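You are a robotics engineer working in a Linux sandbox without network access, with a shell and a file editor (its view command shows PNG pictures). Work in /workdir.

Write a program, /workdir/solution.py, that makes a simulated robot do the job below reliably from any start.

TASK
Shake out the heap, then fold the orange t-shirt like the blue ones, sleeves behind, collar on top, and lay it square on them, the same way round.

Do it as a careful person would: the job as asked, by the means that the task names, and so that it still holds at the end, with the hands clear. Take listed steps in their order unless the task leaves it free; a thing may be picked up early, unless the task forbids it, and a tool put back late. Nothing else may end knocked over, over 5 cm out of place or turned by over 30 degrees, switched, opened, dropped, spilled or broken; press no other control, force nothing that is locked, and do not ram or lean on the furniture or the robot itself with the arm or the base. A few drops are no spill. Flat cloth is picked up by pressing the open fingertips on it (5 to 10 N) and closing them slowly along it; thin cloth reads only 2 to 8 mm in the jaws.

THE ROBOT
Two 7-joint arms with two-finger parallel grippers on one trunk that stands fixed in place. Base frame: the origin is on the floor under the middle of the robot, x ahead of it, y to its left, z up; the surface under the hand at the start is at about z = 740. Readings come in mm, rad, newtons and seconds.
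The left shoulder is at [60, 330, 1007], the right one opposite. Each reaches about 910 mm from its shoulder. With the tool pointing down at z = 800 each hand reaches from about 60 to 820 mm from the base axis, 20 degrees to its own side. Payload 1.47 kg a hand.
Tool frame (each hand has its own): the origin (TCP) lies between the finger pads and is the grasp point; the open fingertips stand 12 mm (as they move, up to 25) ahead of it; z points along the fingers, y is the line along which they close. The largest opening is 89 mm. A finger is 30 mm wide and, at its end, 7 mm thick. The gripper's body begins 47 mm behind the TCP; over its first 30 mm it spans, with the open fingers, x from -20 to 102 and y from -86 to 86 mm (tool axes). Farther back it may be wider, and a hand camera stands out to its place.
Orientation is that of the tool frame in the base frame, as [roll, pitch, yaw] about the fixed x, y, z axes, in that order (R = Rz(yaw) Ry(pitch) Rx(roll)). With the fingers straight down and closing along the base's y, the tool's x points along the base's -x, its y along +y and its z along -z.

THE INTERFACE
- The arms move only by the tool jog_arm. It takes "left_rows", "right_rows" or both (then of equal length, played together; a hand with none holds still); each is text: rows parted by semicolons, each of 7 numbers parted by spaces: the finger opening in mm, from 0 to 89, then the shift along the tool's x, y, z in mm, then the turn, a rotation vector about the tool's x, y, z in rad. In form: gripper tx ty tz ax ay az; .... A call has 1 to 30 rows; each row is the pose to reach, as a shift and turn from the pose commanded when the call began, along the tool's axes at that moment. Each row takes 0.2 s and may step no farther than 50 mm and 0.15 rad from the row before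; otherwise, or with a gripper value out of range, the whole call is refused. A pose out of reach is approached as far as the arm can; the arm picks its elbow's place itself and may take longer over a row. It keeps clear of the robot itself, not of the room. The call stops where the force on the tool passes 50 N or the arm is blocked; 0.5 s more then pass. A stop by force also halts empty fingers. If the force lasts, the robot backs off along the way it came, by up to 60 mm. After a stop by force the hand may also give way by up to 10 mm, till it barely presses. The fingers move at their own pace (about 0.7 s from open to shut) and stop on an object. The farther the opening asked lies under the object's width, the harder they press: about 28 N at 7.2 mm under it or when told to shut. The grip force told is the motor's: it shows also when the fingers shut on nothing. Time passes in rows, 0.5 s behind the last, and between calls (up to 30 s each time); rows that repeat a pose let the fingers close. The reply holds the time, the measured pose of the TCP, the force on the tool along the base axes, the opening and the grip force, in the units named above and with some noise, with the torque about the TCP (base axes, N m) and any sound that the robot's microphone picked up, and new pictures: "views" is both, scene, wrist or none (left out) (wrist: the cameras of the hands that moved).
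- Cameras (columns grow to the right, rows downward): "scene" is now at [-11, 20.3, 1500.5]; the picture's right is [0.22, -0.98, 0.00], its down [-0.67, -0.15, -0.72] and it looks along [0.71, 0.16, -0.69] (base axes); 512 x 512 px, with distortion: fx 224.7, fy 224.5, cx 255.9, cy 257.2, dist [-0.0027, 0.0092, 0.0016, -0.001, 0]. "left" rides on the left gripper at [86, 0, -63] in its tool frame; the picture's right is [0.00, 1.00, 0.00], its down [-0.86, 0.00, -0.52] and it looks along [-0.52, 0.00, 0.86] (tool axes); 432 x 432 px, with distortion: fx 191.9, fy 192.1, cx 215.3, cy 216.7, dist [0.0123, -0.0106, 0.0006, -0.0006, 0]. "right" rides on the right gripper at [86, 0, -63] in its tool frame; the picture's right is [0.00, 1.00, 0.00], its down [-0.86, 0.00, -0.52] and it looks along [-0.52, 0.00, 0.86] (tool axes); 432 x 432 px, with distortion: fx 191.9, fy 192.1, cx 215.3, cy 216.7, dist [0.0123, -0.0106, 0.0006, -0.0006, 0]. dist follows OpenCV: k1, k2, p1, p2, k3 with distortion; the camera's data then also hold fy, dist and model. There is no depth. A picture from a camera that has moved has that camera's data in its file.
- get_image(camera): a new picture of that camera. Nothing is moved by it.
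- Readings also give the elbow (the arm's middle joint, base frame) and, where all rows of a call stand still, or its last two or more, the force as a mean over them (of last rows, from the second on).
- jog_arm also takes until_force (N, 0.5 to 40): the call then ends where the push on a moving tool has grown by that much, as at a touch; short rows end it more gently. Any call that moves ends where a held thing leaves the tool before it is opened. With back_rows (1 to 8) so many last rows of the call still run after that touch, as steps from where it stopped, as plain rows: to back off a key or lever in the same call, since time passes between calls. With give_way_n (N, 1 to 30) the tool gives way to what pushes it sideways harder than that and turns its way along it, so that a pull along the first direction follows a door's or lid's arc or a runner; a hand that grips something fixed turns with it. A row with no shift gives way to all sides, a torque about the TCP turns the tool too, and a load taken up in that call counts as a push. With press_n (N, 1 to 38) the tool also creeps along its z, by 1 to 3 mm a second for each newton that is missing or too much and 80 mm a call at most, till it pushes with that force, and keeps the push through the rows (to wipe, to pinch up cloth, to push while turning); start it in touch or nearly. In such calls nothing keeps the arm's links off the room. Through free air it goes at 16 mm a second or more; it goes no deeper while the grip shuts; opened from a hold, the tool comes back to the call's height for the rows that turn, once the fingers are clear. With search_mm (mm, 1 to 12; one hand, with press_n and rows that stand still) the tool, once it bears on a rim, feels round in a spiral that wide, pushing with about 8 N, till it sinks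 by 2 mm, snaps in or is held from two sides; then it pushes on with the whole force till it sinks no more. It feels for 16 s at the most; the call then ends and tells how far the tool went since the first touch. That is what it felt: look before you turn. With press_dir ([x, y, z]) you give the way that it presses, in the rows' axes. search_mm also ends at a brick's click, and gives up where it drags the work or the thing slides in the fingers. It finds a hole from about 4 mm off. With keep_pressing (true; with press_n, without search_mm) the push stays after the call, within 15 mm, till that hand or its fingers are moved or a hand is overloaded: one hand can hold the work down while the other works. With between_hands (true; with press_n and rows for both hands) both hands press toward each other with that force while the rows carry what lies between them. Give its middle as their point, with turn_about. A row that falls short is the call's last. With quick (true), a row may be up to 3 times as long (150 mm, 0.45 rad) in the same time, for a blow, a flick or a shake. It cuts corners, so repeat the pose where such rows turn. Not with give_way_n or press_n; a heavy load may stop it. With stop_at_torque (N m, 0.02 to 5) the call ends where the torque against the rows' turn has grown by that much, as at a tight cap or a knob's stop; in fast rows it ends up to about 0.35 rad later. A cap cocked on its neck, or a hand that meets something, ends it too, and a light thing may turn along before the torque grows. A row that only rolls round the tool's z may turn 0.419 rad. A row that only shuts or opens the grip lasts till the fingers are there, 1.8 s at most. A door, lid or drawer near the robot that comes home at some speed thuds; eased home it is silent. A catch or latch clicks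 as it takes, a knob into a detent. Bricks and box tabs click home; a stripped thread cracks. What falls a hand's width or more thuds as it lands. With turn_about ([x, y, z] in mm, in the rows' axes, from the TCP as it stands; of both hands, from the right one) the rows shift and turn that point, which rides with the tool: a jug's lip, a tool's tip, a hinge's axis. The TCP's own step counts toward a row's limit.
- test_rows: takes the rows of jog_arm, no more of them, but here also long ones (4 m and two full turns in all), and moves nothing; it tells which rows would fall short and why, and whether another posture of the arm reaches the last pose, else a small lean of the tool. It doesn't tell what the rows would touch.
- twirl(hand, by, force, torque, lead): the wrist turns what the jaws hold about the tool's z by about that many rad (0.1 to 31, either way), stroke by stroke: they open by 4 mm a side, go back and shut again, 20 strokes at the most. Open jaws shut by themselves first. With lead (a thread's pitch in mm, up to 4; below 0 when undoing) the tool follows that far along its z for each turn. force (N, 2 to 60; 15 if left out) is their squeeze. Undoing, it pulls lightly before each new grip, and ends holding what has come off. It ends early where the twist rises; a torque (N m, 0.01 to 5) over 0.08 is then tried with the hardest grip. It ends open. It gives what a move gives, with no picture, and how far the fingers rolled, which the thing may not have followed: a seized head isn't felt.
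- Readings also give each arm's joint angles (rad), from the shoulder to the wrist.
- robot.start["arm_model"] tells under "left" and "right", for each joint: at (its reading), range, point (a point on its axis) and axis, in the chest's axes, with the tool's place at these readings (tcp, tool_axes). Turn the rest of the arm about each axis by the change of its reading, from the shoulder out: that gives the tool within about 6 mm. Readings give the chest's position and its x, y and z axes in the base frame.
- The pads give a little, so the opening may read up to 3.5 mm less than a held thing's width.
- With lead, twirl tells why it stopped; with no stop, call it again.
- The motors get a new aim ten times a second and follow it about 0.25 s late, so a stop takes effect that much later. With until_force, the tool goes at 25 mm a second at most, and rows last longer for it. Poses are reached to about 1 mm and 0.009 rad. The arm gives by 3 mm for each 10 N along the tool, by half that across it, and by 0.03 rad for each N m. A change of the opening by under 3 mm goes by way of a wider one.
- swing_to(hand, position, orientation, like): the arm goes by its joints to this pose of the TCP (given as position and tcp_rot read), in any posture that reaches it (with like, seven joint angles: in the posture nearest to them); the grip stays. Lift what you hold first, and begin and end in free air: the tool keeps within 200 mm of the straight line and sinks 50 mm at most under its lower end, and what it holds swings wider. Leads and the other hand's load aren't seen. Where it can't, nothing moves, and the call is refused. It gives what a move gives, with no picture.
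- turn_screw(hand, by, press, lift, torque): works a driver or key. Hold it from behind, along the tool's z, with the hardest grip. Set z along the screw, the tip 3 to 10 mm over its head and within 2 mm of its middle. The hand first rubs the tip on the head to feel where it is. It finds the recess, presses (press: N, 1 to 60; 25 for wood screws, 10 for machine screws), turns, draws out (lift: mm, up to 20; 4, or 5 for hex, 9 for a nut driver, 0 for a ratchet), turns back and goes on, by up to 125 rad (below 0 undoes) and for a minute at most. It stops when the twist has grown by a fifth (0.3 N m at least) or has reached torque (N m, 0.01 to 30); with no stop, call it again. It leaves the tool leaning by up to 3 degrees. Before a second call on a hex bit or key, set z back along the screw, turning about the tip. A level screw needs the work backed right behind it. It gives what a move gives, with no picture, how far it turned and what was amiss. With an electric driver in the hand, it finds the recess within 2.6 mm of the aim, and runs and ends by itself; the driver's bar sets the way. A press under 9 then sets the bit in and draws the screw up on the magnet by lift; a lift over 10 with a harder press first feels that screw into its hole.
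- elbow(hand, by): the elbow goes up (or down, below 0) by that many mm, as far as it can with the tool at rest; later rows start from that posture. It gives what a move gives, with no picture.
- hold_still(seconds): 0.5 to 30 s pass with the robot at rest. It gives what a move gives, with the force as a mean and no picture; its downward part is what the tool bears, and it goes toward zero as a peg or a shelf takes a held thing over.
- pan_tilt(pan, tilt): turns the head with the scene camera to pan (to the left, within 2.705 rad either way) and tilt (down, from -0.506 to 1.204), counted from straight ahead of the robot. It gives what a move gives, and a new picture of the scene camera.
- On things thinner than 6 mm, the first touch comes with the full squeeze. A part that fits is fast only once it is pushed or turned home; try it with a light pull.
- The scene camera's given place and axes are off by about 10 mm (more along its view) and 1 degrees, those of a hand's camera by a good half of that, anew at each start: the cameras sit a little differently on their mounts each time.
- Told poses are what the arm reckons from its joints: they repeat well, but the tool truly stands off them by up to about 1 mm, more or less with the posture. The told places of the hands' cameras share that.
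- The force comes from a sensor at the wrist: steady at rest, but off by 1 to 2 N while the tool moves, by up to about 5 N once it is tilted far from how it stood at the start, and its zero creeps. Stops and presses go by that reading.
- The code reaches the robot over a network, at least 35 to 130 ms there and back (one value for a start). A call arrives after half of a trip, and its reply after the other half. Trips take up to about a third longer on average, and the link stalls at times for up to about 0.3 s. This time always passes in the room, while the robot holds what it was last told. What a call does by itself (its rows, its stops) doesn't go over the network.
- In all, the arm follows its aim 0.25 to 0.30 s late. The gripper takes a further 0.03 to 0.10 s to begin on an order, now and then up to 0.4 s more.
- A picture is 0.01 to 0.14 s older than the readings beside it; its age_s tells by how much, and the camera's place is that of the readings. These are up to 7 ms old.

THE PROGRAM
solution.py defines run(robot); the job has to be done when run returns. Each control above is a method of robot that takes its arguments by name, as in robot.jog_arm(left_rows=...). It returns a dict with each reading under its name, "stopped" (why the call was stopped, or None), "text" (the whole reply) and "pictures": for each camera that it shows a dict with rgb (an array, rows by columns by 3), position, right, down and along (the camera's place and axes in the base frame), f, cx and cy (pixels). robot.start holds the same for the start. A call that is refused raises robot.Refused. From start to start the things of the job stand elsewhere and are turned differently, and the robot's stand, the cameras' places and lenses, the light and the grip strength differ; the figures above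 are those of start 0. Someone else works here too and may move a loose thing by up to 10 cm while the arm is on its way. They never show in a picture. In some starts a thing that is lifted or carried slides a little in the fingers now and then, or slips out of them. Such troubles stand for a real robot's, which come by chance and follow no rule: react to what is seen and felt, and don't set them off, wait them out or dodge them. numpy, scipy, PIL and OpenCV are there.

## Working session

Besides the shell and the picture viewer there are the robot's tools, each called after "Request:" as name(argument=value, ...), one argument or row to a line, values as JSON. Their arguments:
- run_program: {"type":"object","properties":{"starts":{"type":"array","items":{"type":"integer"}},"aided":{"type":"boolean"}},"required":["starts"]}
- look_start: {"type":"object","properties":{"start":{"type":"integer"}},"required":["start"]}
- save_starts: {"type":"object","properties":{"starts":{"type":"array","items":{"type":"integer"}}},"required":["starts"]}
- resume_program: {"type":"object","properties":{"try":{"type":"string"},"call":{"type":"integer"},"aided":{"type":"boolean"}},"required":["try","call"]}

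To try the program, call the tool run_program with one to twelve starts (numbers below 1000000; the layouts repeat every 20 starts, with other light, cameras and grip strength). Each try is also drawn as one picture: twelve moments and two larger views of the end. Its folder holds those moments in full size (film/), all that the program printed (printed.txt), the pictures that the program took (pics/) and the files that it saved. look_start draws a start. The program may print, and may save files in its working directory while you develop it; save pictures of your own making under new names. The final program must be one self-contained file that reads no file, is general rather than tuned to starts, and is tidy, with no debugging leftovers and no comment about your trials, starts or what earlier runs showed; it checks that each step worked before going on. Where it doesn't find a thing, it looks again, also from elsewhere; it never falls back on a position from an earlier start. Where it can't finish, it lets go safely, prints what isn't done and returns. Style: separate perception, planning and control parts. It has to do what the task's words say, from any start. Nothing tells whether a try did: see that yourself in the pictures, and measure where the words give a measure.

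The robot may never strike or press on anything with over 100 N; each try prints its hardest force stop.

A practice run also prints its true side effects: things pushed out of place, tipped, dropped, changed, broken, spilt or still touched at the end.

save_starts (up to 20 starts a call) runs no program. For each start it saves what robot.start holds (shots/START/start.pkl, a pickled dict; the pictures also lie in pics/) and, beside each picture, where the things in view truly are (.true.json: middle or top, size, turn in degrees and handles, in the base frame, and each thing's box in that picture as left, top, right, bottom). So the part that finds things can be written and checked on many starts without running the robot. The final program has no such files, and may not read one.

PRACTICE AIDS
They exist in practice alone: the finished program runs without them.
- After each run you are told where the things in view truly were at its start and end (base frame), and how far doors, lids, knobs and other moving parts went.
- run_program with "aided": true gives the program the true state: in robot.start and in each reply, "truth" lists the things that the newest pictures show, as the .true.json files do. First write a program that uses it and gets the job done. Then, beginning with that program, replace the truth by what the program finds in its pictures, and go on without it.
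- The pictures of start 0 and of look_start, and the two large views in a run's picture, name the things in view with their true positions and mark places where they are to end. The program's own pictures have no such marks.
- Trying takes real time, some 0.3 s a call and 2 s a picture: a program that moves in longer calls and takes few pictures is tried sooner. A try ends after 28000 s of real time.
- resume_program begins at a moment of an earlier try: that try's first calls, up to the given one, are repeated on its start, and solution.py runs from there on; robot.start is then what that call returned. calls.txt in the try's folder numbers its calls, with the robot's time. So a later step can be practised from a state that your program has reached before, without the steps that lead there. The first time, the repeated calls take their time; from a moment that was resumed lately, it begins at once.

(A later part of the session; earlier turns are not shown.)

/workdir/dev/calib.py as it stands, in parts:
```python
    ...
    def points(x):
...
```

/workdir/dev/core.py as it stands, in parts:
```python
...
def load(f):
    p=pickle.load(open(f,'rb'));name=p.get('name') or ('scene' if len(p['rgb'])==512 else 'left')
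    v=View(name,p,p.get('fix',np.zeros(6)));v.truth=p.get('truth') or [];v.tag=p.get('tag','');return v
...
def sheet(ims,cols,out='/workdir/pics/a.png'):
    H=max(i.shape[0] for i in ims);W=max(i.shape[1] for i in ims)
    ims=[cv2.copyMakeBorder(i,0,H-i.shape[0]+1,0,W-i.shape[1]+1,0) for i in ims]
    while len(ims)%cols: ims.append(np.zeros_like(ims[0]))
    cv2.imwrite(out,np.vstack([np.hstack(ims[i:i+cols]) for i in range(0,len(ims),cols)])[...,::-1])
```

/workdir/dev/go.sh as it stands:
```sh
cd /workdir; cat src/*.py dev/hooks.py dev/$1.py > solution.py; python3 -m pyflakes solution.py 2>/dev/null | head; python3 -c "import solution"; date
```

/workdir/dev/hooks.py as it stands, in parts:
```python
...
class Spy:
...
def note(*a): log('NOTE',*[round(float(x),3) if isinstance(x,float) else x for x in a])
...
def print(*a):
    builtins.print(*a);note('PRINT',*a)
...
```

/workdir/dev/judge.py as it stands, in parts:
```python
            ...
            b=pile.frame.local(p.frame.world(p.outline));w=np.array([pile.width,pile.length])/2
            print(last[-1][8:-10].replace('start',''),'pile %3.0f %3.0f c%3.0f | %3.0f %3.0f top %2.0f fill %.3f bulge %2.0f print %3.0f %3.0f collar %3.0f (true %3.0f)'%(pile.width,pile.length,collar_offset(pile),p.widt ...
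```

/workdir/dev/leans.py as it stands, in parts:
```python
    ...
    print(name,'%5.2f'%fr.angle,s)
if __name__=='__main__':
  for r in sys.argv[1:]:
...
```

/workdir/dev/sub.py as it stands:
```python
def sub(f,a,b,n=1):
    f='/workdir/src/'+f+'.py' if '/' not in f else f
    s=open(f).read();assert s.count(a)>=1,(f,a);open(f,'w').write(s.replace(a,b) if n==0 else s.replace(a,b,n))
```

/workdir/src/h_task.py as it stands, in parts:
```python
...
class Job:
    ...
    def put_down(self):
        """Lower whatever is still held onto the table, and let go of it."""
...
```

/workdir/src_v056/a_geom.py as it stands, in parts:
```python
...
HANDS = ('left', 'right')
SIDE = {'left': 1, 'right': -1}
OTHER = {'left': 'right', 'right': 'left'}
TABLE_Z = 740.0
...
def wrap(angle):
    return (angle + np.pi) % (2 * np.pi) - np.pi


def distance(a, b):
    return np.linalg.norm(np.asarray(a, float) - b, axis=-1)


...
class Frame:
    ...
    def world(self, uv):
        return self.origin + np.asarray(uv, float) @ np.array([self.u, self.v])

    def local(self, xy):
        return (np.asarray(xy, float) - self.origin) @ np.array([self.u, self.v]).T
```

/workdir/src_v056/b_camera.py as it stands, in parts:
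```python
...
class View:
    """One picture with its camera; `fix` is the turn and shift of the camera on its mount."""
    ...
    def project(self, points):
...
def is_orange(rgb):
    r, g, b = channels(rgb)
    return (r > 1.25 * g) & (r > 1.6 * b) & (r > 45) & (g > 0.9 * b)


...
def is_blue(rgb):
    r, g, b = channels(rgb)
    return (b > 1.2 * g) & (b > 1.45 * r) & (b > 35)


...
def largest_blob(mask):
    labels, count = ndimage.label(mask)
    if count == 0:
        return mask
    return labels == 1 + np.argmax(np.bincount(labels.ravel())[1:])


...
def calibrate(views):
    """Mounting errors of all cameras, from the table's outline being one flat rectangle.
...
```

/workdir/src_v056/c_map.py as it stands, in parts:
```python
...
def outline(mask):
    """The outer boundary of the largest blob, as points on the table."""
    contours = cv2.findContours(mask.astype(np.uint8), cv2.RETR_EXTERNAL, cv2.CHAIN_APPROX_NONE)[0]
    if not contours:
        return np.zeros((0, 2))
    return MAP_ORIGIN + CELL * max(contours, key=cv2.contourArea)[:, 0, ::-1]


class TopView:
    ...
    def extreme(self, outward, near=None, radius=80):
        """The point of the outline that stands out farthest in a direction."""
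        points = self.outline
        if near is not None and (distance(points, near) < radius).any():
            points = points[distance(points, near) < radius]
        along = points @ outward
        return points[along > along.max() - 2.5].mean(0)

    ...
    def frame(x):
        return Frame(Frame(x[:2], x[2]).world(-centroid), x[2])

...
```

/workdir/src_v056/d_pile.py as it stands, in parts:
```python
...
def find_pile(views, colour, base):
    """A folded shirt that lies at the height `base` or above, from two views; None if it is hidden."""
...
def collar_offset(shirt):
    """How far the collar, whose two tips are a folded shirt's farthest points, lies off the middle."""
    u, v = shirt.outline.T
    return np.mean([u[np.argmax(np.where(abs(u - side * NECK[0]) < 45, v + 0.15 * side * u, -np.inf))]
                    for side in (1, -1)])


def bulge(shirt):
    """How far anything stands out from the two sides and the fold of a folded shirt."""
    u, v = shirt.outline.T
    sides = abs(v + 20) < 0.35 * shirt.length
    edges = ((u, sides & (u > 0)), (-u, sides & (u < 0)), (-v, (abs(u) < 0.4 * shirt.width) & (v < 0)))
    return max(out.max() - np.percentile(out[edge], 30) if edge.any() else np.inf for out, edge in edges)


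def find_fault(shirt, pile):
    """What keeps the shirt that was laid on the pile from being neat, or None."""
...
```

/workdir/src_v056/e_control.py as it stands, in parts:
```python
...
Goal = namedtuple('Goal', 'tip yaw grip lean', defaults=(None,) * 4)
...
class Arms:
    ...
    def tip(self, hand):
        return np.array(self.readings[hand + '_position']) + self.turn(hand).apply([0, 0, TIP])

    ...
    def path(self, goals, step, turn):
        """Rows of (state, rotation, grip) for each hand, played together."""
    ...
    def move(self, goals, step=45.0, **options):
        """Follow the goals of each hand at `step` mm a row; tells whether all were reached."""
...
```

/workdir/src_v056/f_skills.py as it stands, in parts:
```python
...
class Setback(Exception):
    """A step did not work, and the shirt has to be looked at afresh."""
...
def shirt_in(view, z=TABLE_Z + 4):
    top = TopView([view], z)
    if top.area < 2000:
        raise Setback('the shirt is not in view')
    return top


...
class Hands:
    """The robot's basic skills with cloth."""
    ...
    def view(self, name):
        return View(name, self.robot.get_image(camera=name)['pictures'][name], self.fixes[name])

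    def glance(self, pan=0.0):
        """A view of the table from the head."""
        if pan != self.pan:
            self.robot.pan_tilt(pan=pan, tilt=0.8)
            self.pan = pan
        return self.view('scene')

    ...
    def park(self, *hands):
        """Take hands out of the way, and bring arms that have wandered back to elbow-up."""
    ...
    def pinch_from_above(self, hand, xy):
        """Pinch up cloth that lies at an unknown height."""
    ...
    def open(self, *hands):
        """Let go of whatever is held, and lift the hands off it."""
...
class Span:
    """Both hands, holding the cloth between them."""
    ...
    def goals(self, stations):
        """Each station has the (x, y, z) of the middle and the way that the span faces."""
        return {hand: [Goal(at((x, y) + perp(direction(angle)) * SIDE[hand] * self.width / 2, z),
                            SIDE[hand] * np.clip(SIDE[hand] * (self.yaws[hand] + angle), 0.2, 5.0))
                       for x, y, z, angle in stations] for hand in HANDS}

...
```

View /workdir/runs/056_start311/film.png

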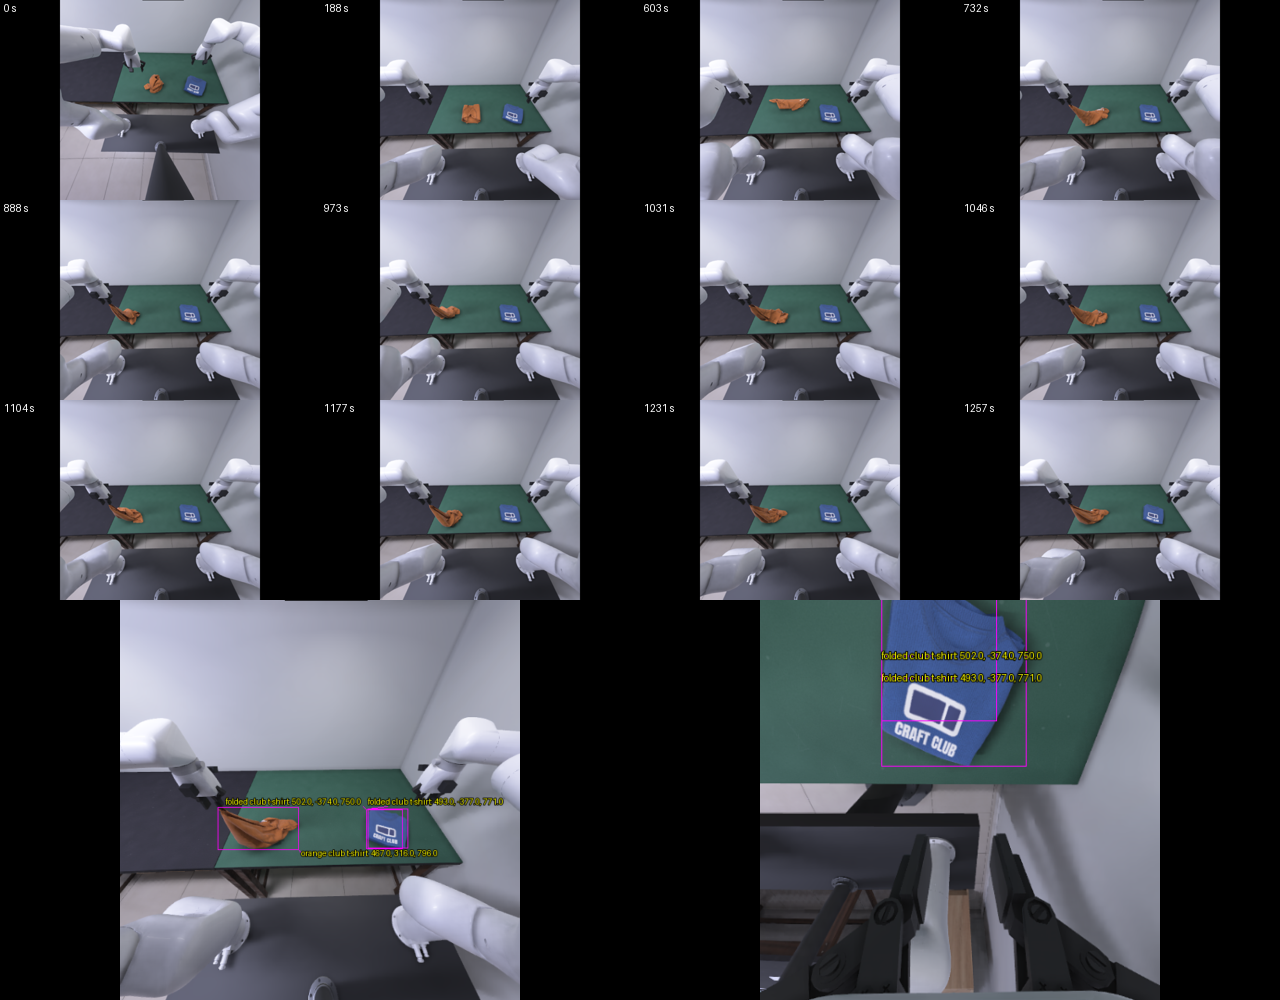

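```bash
cd /workdir; cat dev/core.py; grep -n "" runs/056_start311/calls.txt | awk '$2>590 && $2<745' | cut -d: -f2- | awk '{printf "%s:%s:%s ", $1,$2,substr($4,1,5)}'; echo; ls runs/056_start311/pics/*.png | xargs -n1 basename | tr '\n' ' '; cat runs/056_start311/pics/829_left.json
```

```text
import glob,pickle,sys,os
exec(''.join(open(f).read() for f in sorted(glob.glob('/workdir/src/*.py'))))
np.set_printoptions(suppress=True,precision=1,linewidth=200)
def load(f):
    p=pickle.load(open(f,'rb'));name=p.get('name') or ('scene' if len(p['rgb'])==512 else 'left')
    v=View(name,p,p.get('fix',np.zeros(6)));v.truth=p.get('truth') or [];v.tag=p.get('tag','');return v
class Canvas:
    def __init__(s,v,box,scale,z=744,label=''):
        s.box,s.s=box,scale;x0,x1,y0,y1=box
        X,Y=np.meshgrid(np.arange(x1,x0,-scale),np.arange(y1,y0,-scale),indexing='ij')
        uv=v.project(np.dstack([X,Y,X*0+z])).astype(np.float32)
        s.im=cv2.remap(v.rgb,uv[...,0],uv[...,1],cv2.INTER_CUBIC)
        for x in range(0,1200,100):
            r=int((x1-x)/scale);cv2.line(s.im,(0,r),(6,r),(255,255,0));cv2.putText(s.im,str(x),(8,r+4),0,0.35,(255,255,0))
        for y in range(-800,800,100):
            c=int((y1-y)/scale);cv2.line(s.im,(c,0),(c,6),(255,255,0));cv2.putText(s.im,str(y),(c-12,18),0,0.35,(255,255,0))
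        cv2.putText(s.im,label,(40,s.im.shape[0]-6),0,0.42,(255,255,255))
    def px(s,P): P=np.atleast_2d(P);return np.c_[(s.box[3]-P[:,1])/s.s,(s.box[1]-P[:,0])/s.s].round().astype(np.int32)
    def poly(s,P,c=(255,255,255)):
        if len(P): cv2.polylines(s.im,[s.px(P)],True,c,1)
    def dot(s,p,t='',c=(0,255,255)):
        q=tuple(int(a) for a in s.px(np.asarray(p)[:2])[0]);cv2.circle(s.im,q,2,c,-1);cv2.putText(s.im,t,(q[0]+4,q[1]),0,0.4,c)
    def truth(s,v):
        for t in v.truth:
            if 'orange' in t['name']:
                for q,n in zip(t['own_corners']+[t['neck']],['h','h','c','c','n']): s.dot(q,n)
def sheet(ims,cols,out='/workdir/pics/a.png'):
    H=max(i.shape[0] for i in ims);W=max(i.shape[1] for i in ims)
    ims=[cv2.copyMakeBorder(i,0,H-i.shape[0]+1,0,W-i.shape[1]+1,0) for i in ims]
    while len(ims)%cols: ims.append(np.zeros_like(ims[0]))
    cv2.imwrite(out,np.vstack([np.hstack(ims[i:i+cols]) for i in range(0,len(ims),cols)])[...,::-1])
345:590.8:jog_a 346:592.8:jog_a 347:598.2:jog_a 348:600.9:jog_a 349:602.6:jog_a 350:602.7:get_i 351:604.0:jog_a 352:604.1:get_i 353:606.3:jog_a 354:609.3:jog_a 355:609.4:get_i 356:610.7:jog_a 357:613.0:jog_a 358:616.2:jog_a 359:617.3:hold_ 360:618.9:jog_a 361:621.5:jog_a 362:624.1:jog_a 363:626.6:jog_a 364:629.2:jog_a 365:629.3:get_i 366:630.9:jog_a 367:631.0:get_i 368:632.3:jog_a 369:632.4:get_i 370:633.5:jog_a 371:635.8:jog_a 372:638.2:jog_a 373:640.7:jog_a 374:644.1:jog_a 375:644.2:get_i 376:646.0:jog_a 377:646.0:get_i 378:647.3:jog_a 379:647.4:get_i 380:649.5:jog_a 381:651.8:jog_a 382:654.0:jog_a 383:658.6:jog_a 384:659.5:jog_a 385:661.5:jog_a 386:666.8:jog_a 387:669.5:jog_a 388:671.5:jog_a 389:673.3:jog_a 390:675.2:swing 391:675.3:get_i 392:675.6:get_i 393:677.1:jog_a 394:677.2:get_i 395:678.7:jog_a 396:679.9:jog_a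 397:680.0:get_i 398:687.7:jog_a 399:688.9:jog_a 400:689.0:get_i 401:689.1:get_i 402:690.6:jog_a 403:690.7:get_i 404:692.2:jog_a 405:693.5:jog_a 406:693.5:get_i 407:695.1:jog_a 408:696.3:jog_a 409:696.4:get_i 410:696.5:get_i 411:698.0:jog_a 412:698.1:get_i 413:699.6:jog_a 414:701.1:jog_a 415:701.1:get_i 416:702.5:jog_a 417:704.9:jog_a 418:707.9:jog_a 419:710.6:jog_a 420:714.1:jog_a 421:715.8:jog_a 422:716.8:jog_a 423:716.9:get_i 424:719.0:jog_a 425:719.1:get_i 426:721.4:jog_a 427:721.5:get_i 428:723.0:jog_a 429:724.5:jog_a 430:724.6:get_i 431:724.8:get_i 432:726.2:jog_a 433:726.3:get_i 434:727.8:jog_a 435:729.2:jog_a 436:729.3:get_i 437:730.8:jog_a 438:731.8:jog_a 439:731.9:get_i 440:732.1:get_i 441:733.5:jog_a 442:733.6:get_i 443:735.1:jog_a 444:736.8:jog_a 445:736.9:get_i 446:738.2:jog_a 447:740.6:jog_a 448:743.1:jog_a 
000_left.png 000_right.png 000_scene.png 002_left.png 003_right.png 005_left.png 006_right.png 009_left.png 010_right.png 012_left.png 013_right.png 014_scene.png 015_scene.png 018_scene.png 019_scene.png 021_left.png 024_left.png 035_scene.png 037_left.png 039_left.png 047_scene.png 049_right.png 051_right.png 064_scene.png 066_left.png 070_left.png 071_right.png 084_scene.png 086_left.png 090_left.png 091_right.png 099_scene.png 103_scene.png 110_left.png 112_left.png 117_scene.png 124_right.png 126_right.png 132_right.png 136_scene.png 141_scene.png 143_right.png 146_right.png 153_scene.png 155_right.png 158_right.png 161_left.png 165_right.png 172_left.png 186_scene.png 188_right.png 191_right.png 194_scene.png 196_right.png 206_scene.png 207_scene.png 209_left.png 212_left.png 221_scene.png 223_left.png 225_left.png 232_scene.png 234_right.png 236_right.png 247_scene.png 249_left.png 252_right.png 261_scene.png 263_left.png 265_left.png 271_scene.png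 273_right.png 275_right.png 287_scene.png 289_left.png 292_left.png 302_scene.png 304_left.png 306_left.png 312_scene.png 314_right.png 316_right.png 328_scene.png 330_left.png 333_left.png 334_right.png 345_scene.png 347_left.png 350_left.png 359_scene.png 361_left.png 363_left.png 369_scene.png 371_right.png 373_right.png 383_scene.png 385_left.png 388_right.png 398_scene.png 400_left.png 402_left.png 408_scene.png 410_right.png 412_right.png 424_scene.png 425_scene.png 427_left.png 430_left.png 433_scene.png 434_scene.png 436_left.png 439_left.png 442_scene.png 443_scene.png 445_left.png 448_left.png 456_scene.png 458_left.png 460_left.png 463_scene.png 464_scene.png 466_left.png 469_left.png 472_scene.png 473_scene.png 475_left.png 478_left.png 486_scene.png 488_left.png 490_left.png 496_scene.png 498_right.png 500_right.png 511_scene.png 513_left.png 516_left.png 524_scene.png 526_left.png 528_left.png 531_scene.png 532_scene.png 534_left.png 537_left.png 545_scene.png 547_left.png 549_left.png 552_scene.png 553_scene.png 555_left.png 558_left.png 568_scene.png 570_left.png 572_left.png 575_scene.png 576_scene.png 578_left.png 581_left.png 591_scene.png 593_left.png 595_left.png 598_scene.png 599_scene.png 601_left.png 604_left.png 614_scene.png 616_left.png 618_left.png 621_scene.png 622_scene.png 624_left.png 627_left.png 637_scene.png 639_left.png 641_left.png 644_scene.png 645_scene.png 647_left.png 650_left.png 661_scene.png 663_left.png 665_left.png 668_scene.png 669_scene.png 671_left.png 674_left.png 682_scene.png 684_left.png 686_left.png 689_scene.png 690_scene.png 692_left.png 695_left.png 698_scene.png 699_scene.png 701_left.png 704_left.png 712_scene.png 714_left.png 716_left.png 719_scene.png 720_scene.png 722_left.png 725_left.png 728_scene.png 729_scene.png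 731_left.png 734_left.png 742_scene.png 744_left.png 746_left.png 752_scene.png 754_right.png 756_right.png 767_scene.png 769_left.png 772_left.png 780_scene.png 782_left.png 784_left.png 787_scene.png 788_scene.png 790_left.png 793_left.png 802_scene.png 804_left.png 806_left.png 809_scene.png 810_scene.png 812_left.png 815_left.png 825_scene.png 827_left.png 829_left.png 839_scene.png 841_right.png 844_right.png {"position": [469.2, 147.7, 890.5], "right": [0.7997, -0.6004, -0.0003], "down": [-0.5124, -0.6827, 0.5208], "along": [-0.313, -0.4163, -0.8537], "f": 191.9, "cx": 215.3, "cy": 216.7, "fy": 192.1, "dist": [0.0123, -0.0106, 0.0006, -0.0006, 0], "model": "radial", "age_s": 0.03}
```

```bash
cd /workdir; cat > dev/raw.py <<'E'
import sys,glob,cv2,numpy as np,os
r=sys.argv[1];a,b=int(sys.argv[2]),int(sys.argv[3]);cols=int(sys.argv[4]) if len(sys.argv)>4 else 5
S=1600//cols
ims=[]
for f in sorted(glob.glob(f'/workdir/runs/{r}/pics/*.png')):
    n=int(os.path.basename(f).split('_')[0])
    if a<=n<=b:
        im=cv2.resize(cv2.imread(f),(S,S),interpolation=cv2.INTER_AREA);cv2.putText(im,os.path.basename(f)[:-4],(4,14),0,0.5,(0,255,255));ims.append(im)
while len(ims)%cols: ims.append(np.zeros_like(ims[0]))
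cv2.imwrite('/workdir/pics/a.png',np.vstack([np.hstack(ims[i:i+cols]) for i in range(0,len(ims),cols)]))
E
python3 dev/raw.py 056_start311 383 448 5
```

```text
(no output)
```

View /workdir/pics/a.png

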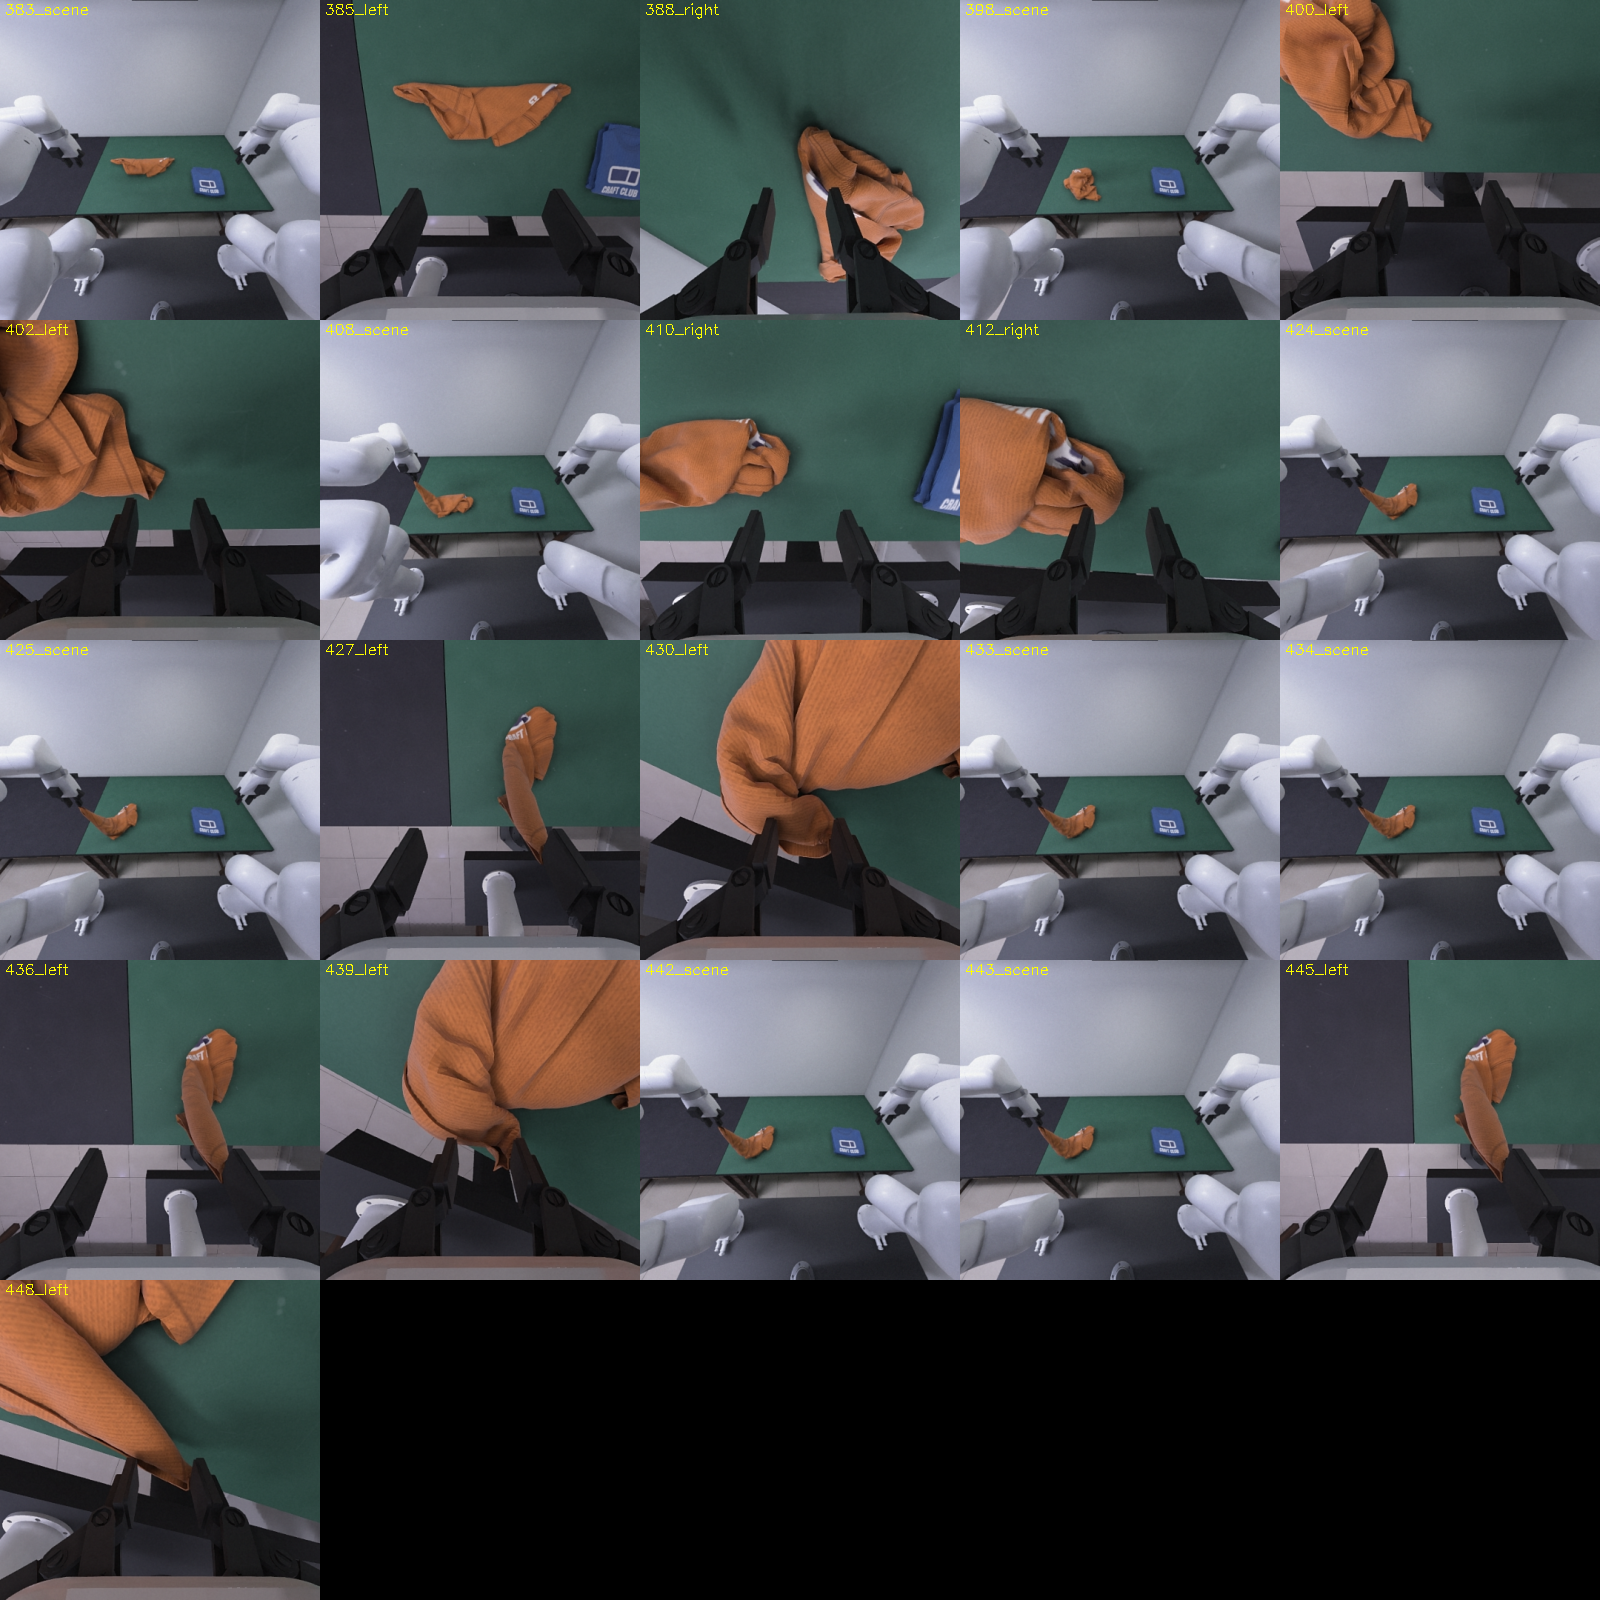

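```bash
cd /workdir; cat > dev/ends.py <<'E'
# ends.py runs... : measures of each laid shirt in a clean run
from core import *
import json,re
def pic(f,fixes=None):
    p=json.load(open(f[:-4]+'.json'));p['rgb']=cv2.imread(f)[...,::-1].copy();name=f[:-4].split('_')[-1]
    v=View(name,p,fixes[name] if fixes else np.zeros(6));v.file=f;v.n=int(os.path.basename(f).split('_')[0]);return v
def files(r): return sorted(glob.glob(r+'/pics/*.png'),key=lambda f:int(os.path.basename(f).split('_')[0]))
def fixes_of(r):
    fn=r+'/cal.pkl'
    if not os.path.exists(fn): pickle.dump(calibrate([pic(f) for f in files(r)[3:12]]),open(fn,'wb'))
    return pickle.load(open(fn,'rb'))[0]
def pairs(r):
    fs=files(r);fx=fixes_of(r);out=[]
    for a,b,c in zip(fs,fs[1:],fs[2:]):
        if 'scene' in a and 'right' in b and 'right' in c:
            vs=[pic(b,fx),pic(c,fx)]
            if vs[0].position[2]>1100 and vs[1].position[2]>1100 and abs(vs[1].position[1]-vs[0].position[1]-180)<25: out.append(vs)
    return out
def line(p,pile):
    b=pile.frame.local(p.frame.world(p.outline));w=np.array([pile.width,pile.length])/2
    return 'pile %3.0f %3.0f | %3.0f %3.0f top %2.0f fill %.3f bulge %2.0f print %3.0f %3.0f collar %3.0f'%(pile.width,pile.length,p.width,p.length,p.top-pile.top,cv2.contourArea(p.outline.astype(np.float32))/p.width/p.length,bulge(p),*(p.print-pile.print),collar_offset(p))+' edges %3.0f %3.0f %3.0f %3.0f ang %5.2f '%(*(b.min(0)+w),*(b.max(0)-w),wrap(p.frame.angle-pile.frame.angle))+str(find_fault(p,pile))
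def upright(v,fr,z,label,R=165,s=1.0):
    U,V=np.meshgrid(np.arange(R,-R,-s),np.arange(R,-R,-s))
    xy=fr.world(np.dstack([U,V]));uv=v.project(np.dstack([xy,U*0+z])).astype(np.float32)
    im=cv2.remap(v.rgb,uv[...,0],uv[...,1],cv2.INTER_CUBIC);cv2.putText(im,label,(4,14),0,0.45,(255,255,255));return im
if __name__=='__main__':
    ims=[]
    for r in sys.argv[1:]:
        pile=None;fresh=False;rows=[]
        for vs in pairs(r):
            o=sum(is_orange(v.rgb[100:330,100:330]).sum() for v in vs);b=sum(is_blue(v.rgb[100:330,100:330]).sum() for v in vs)
            if b>o:
                q=find_pile(vs,is_blue,740)
                if q: pile=q;fresh=True
            elif fresh:
                p=find_pile(vs,is_orange,pile.top);fresh=p is None
                if p:
                    print(r[-3:],'%3d'%vs[0].n,line(p,pile));rows.append((vs,p,pile))
        for vs,p,pile in (rows if os.environ.get('ALL') else rows[-1:]):
            for v in (vs if os.environ.get('BOTH') else vs[:1]):
                im=upright(v,pile.frame,(p.top+pile.top)/2,f'{r[-3:]} {v.n} '+('ok' if not find_fault(p,pile) else 'FAULT'),s=float(os.environ.get('S',0.85)))
                s=float(os.environ.get('S',0.85));c=165/s;w,l=pile.width/2/s,pile.length/2/s
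                cv2.rectangle(im,(int(c-w),int(c-l)),(int(c+w),int(c+l)),(255,255,0),1);ims.append(im)
    sheet(ims,int(os.environ.get('COLS',4)))
E
cd dev; time python3 ends.py ../runs/056_start3*
```

```text
300 215 pile 216 241 | 206 256 top 38 fill 0.877 bulge 11 print  23   5 collar  24 edges   2  -4  -7  11 ang -0.03 does not show its collar in the middle
300 398 pile 216 241 | 209 244 top 37 fill 0.873 bulge 14 print  12  13 collar   4 edges  -0  -9  -8  -3 ang  0.05 None
301 190 pile 217 242 | 196 243 top 35 fill 0.924 bulge  7 print  -8   7 collar  13 edges   8  -6 -14  -4 ang -0.01 is not of the size of the blue ones
301 362 pile 218 242 | 204 247 top 36 fill 0.866 bulge 11 print  -3   5 collar  -6 edges   5  -6  -9   1 ang  0.00 None
302 179 pile 214 239 | 205 252 top 40 fill 0.881 bulge 11 print  -3   5 collar  -5 edges   6 -18   8  10 ang  0.13 is not square on the pile
302 494 pile 213 239 | 210 248 top 43 fill 0.846 bulge 14 print -14  15 collar -21 edges  -2 -11  -3  -0 ang  0.04 is not a rectangle
302 651 pile 214 239 | 232 242 top 37 fill 0.876 bulge 16 print  11  22 collar   4 edges  -6 -12  12  -9 ang -0.01 has something sticking out
302 822 pile 214 239 | 212 248 top 37 fill 0.891 bulge  8 print  -8   7 collar   2 edges  -0   0  -2  11 ang -0.00 None
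303 171 pile 217 241 | 218 258 top 41 fill 0.865 bulge  9 print   7  -2 collar   7 edges  -2  -1  -2  17 ang -0.00 None
304 185 pile 215 238 | 208 250 top 39 fill 0.890 bulge  7 print   9  12 collar   6 edges   2  -9  -6   5 ang  0.02 None
305 282 pile 216 238 | 234 248 top 33 fill 0.890 bulge  8 print  19  13 collar  16 edges -12  -5   6   5 ang -0.01 does not show its collar in the middle
305 469 pile 216 238 | 207 238 top 39 fill 0.912 bulge  9 print   2  12 collar  15 edges   4 -11  -5  -6 ang -0.03 None
306 512 pile 214 240 | 214 246 top 41 fill 0.855 bulge 14 print   3   9 collar -11 edges   2  -9   8  -3 ang  0.06 is not a rectangle
306 826 pile 215 240 | 199 246 top 41 fill 0.892 bulge 13 print   3  15 collar   4 edges  10 -20  -9  -3 ang -0.06 None
307 237 pile 216 243 | 204 250 top 38 fill 0.877 bulge 10 print  -4  10 collar  -4 edges   5  -8  -7  -0 ang  0.04 None
308 176 pile 213 240 | 226 254 top 36 fill 0.880 bulge 11 print  -4   7 collar -13 edges  -4 -12  14   6 ang  0.07 None
309 271 pile 215 242 | 210 241 top 35 fill 0.889 bulge 10 print  -8   5 collar  -8 edges   4  -5  -2   1 ang  0.04 None
310 307 pile 216 243 | 200 244 top 44 fill 0.907 bulge  5 print -18  12 collar  -8 edges   8  -8 -11  -3 ang  0.03 does not show its collar in the middle
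310 567 pile 215 242 | 205 251 top 32 fill 0.876 bulge 12 print  -5   5 collar  -1 edges   4  -8  -5   2 ang -0.01 None
311 188 pile 215 242 | 199 252 top 35 fill 0.863 bulge 13 print -26   9 collar -11 edges   8  -5  -7   6 ang  0.01 does not show its collar in the middle
real	0m33.747s
user	0m33.130s
sys	0m2.113s
```

View /workdir/pics/a.png

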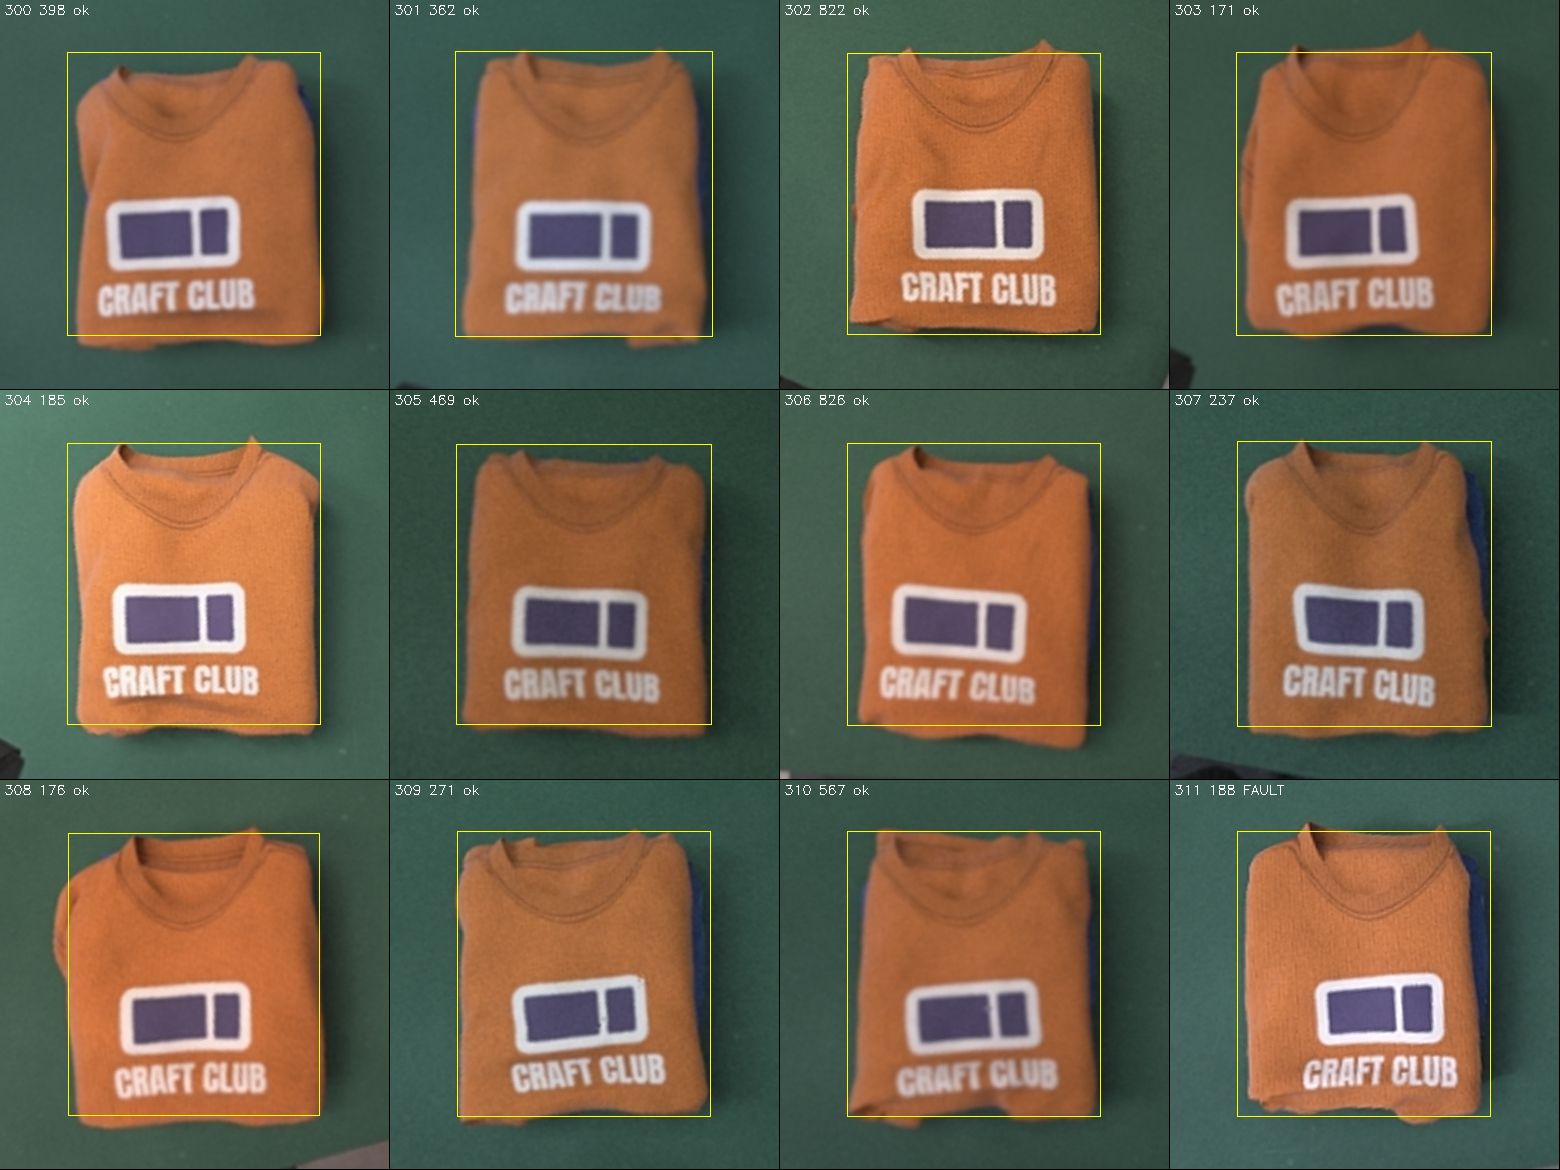

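```bash
cd /workdir/dev; ALL=1 COLS=5 S=1.05 python3 ends.py ../runs/056_start3{00,01,02,05,06,10,11} >/dev/null; python3 - <<'E'
import pickle,glob
f=sorted(glob.glob('/workdir/runs/055_start*/*_right.pkl'))[-1]
print(f,pickle.load(open(f,'rb'))['truth'])
E
```

```text
/workdir/runs/055_start240/337_right.pkl [{'name': 'orange club t-shirt', 'centre': [616.0, -393.0, 798.0], 'corners': [[521.0, -295.0, 793.0], [511.0, -486.0, 794.0], [756.0, -455.0, 792.0], [732.0, -313.0, 796.0]], 'top_z': 822.0, 'own_corners': [[721.0, -393.0, 783.0], [707.0, -421.0, 790.0], [623.0, -426.0, 793.0], [605.0, -365.0, 782.0]], 'lies_open': 0.25, 'neck': [750.0, -401.0, 783.0]}, {'name': 'folded club t-shirt', 'centre': [626.0, -394.0, 771.0], 'size': [215.0, 244.0, 21.0], 'yaw': -92.0, 'tilt': 0, 'foot_top_z': [761.0, 781.0]}, {'name': 'folded club t-shirt', 'centre': [632.0, -398.0, 750.0], 'size': [215.0, 244.0, 21.0], 'yaw': -95.0, 'tilt': 0, 'foot_top_z': [738.0, 762.0]}]
```

View /workdir/pics/a.png

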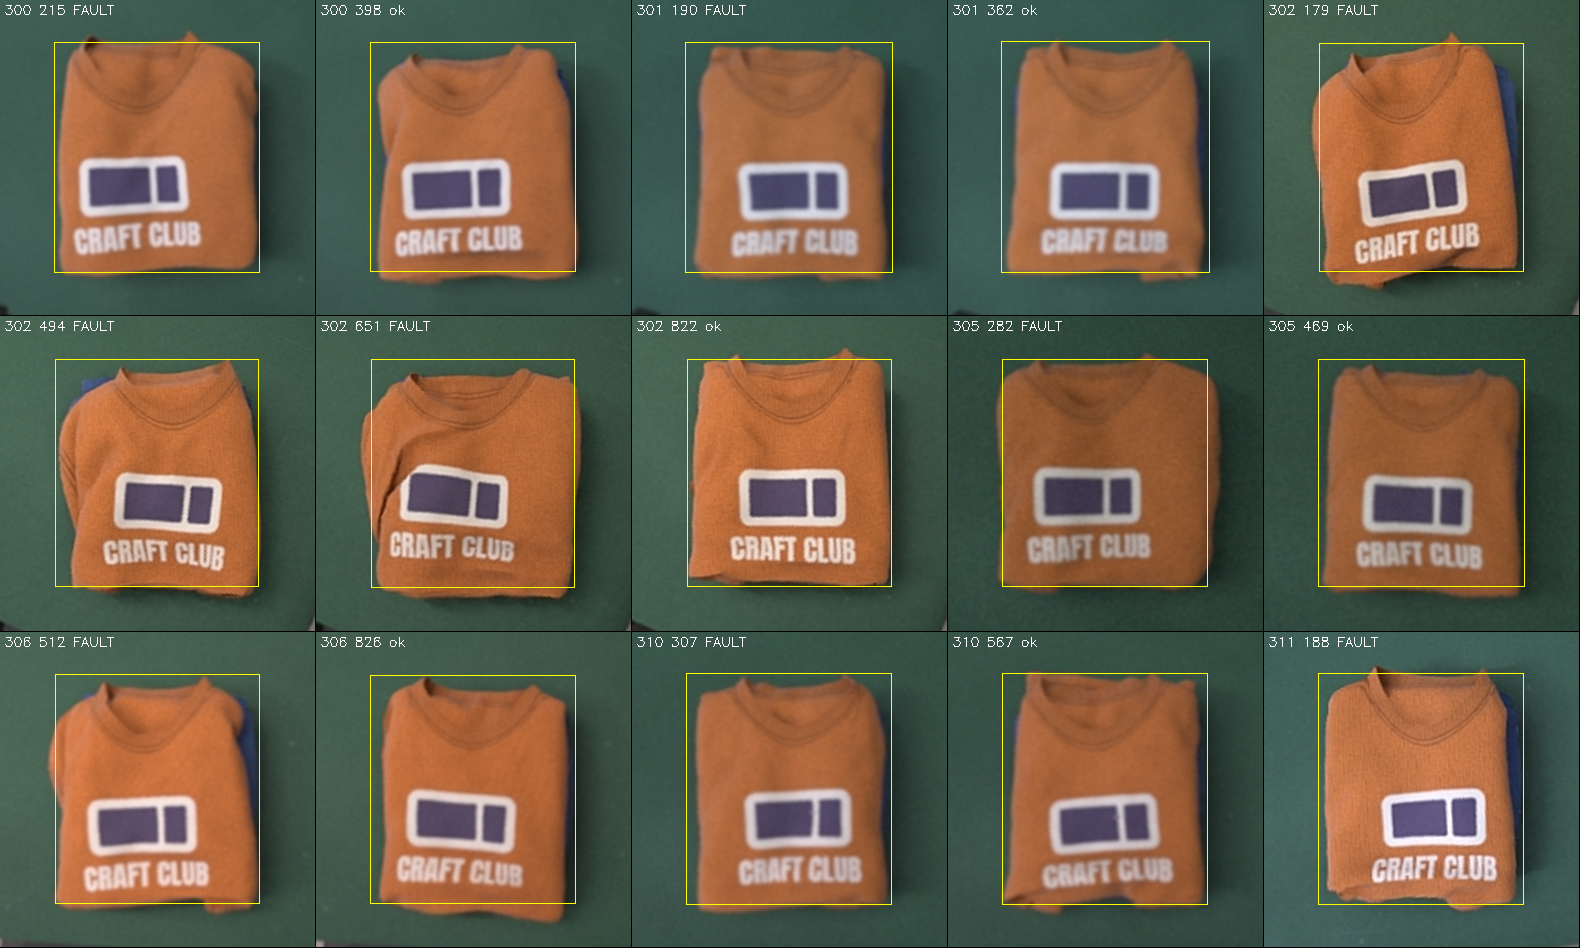

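```bash
cd /workdir/dev; cat > ed57.py <<'E'
from sub import sub
sub('d_lie', '''def find_neck(top, frame):''', '''def hangs_from(view, point):
    """Whether the shirt reaches up to a point in the air that has no part of the table's cloth behind it."""
    pixels = np.argwhere(largest_blob(is_orange(view.rgb)))[:, ::-1]
    radius = 45 * view.focal[0] / distance(view.position, point)
    return np.count_nonzero(distance(pixels, view.project(point)) < radius) > 10


def find_neck(top, frame):''')
sub('h_task', '''    def attempt(self):''', '''    def unsnag(self):
        """Where the shirt has caught on an open finger, pull it off with the other hand."""
        self.hands.park(*HANDS)
        scene = self.hands.glance()
        for hand in [hand for hand in HANDS if hangs_from(scene, self.arms.tip(hand))][:1]:
            self.arms.move({hand: [Goal((500, y, TABLE_Z + up), grip=80) for y, up in (
                (self.lane, 600), (self.lane, 350), (self.lane + SIDE[hand] * 250, 200))]}, step=80)
            top = shirt_in(self.hands.glance())
            end = top.extreme(np.array([0, -SIDE[hand]]))
            self.hands.pinch_from_above(OTHER[hand], top.points[distance(top.points, end) < 80].mean(0))
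            span = Span(self.hands)
            self.arms.move(span.goals([(500, self.lane, TABLE_Z + 200, 0)]))
            span.width = 800
            self.arms.move(span.goals([(500, self.lane, TABLE_Z + 200, 0)]), step=6, until_force=20)
            raise Setback('the shirt had caught on a finger')

    def attempt(self):''')
E
PYTHONPATH=. python3 ed57.py
cat > snagtest.py <<'E'
from ends import *
for r in sorted(glob.glob('/workdir/runs/056_*')):
    fx=fixes_of(r);hits={h:[] for h in HANDS};n=0
    for f in files(r):
        if 'scene' in f:
            v=pic(f,fx);n+=1
            for h in HANDS:
                if hangs_from(v,np.array([400,400*SIDE[h],1050.])): hits[h].append(v.n)
    print(r[-3:],n,hits)
E
python3 snagtest.py
```

```text
300 33 {'left': [], 'right': []}
301 28 {'left': [], 'right': []}
302 68 {'left': [], 'right': [492, 500, 649, 657, 820]}
303 15 {'left': [], 'right': []}
304 17 {'left': [], 'right': []}
305 39 {'left': [], 'right': []}
306 65 {'left': [], 'right': []}
307 19 {'left': [], 'right': []}
308 15 {'left': [], 'right': []}
309 22 {'left': [], 'right': []}
310 44 {'left': [], 'right': []}
311 90 {'left': [424, 425, 433, 434, 442, 443, 456, 463, 464, 472, 473, 486, 511, 524, 531, 532, 545, 552, 553, 568, 575, 576, 591, 598, 599, 614, 621, 622, 637, 644, 645, 661, 668, 669, 682, 689, 690, 698, 699, 712, 719, 720, 728, 729, 742, 767, 780, 787, 788, 802, 809, 825, 839], 'right': []}
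```

```bash
cd /workdir; cat > dev/snag.py <<'E'
def run(robot):
    global dev_hands
    def dev_hands(robot,cached):
        spy=Spy(robot);hands=Hands(spy);spy.hands=hands
        hands.fixes,hands.table=pickle.load(open('/workdir/runs/056_start311/cal.pkl','rb'));return hands
    job=Job(robot)
    job.hands.view('left')
    for i in range(2):
        try:
            job.unsnag();note('free');break
        except Setback as s:
            note(s);job.hands.glance();job.hands.view('left');job.put_down()
    job.hands.park(*HANDS);job.hands.glance()
E
sh dev/go.sh snag
```

```text
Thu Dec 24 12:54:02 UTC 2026
```

Request:
resume_program(
  try="056_start311",
  call=390,
  aided=true,
)

```text
start 311: the program ran to its end; ended at 750 s after 39 calls; force stops 0; side effects: tee is still touched; picture: runs/057_start311/film.png
truly, at the start (base frame, mm): orange club t-shirt middle [505.0, 71.0, 777.0], its own corners (two of the hem, then the upper outer ends) [[517.0, 3.0, 742.0], [487.0, 47.0, 742.0], [495.0, 181.0, 741.0], [568.0, 57.0, 745.0]], the middle of its top edge [512.0, 107.0, 797.0], 16% lying open; folded club t-shirt middle [499.0, -374.0, 771.0], turned -114.0 degrees; folded club t-shirt middle [505.0, -372.0, 750.0], turned -115.0 degrees
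truly, at the end (base frame, mm): orange club t-shirt middle [445.0, 228.0, 800.0], its own corners (two of the hem, then the upper outer ends) [[398.0, 422.0, 896.0], [417.0, 351.0, 882.0], [544.0, 93.0, 771.0], [379.0, 136.0, 741.0]], the middle of its top edge [514.0, 108.0, 750.0], 33% lying open; folded club t-shirt middle [503.0, -335.0, 771.0], turned -97.0 degrees; folded club t-shirt middle [509.0, -342.0, 750.0], turned -99.0 degrees
```

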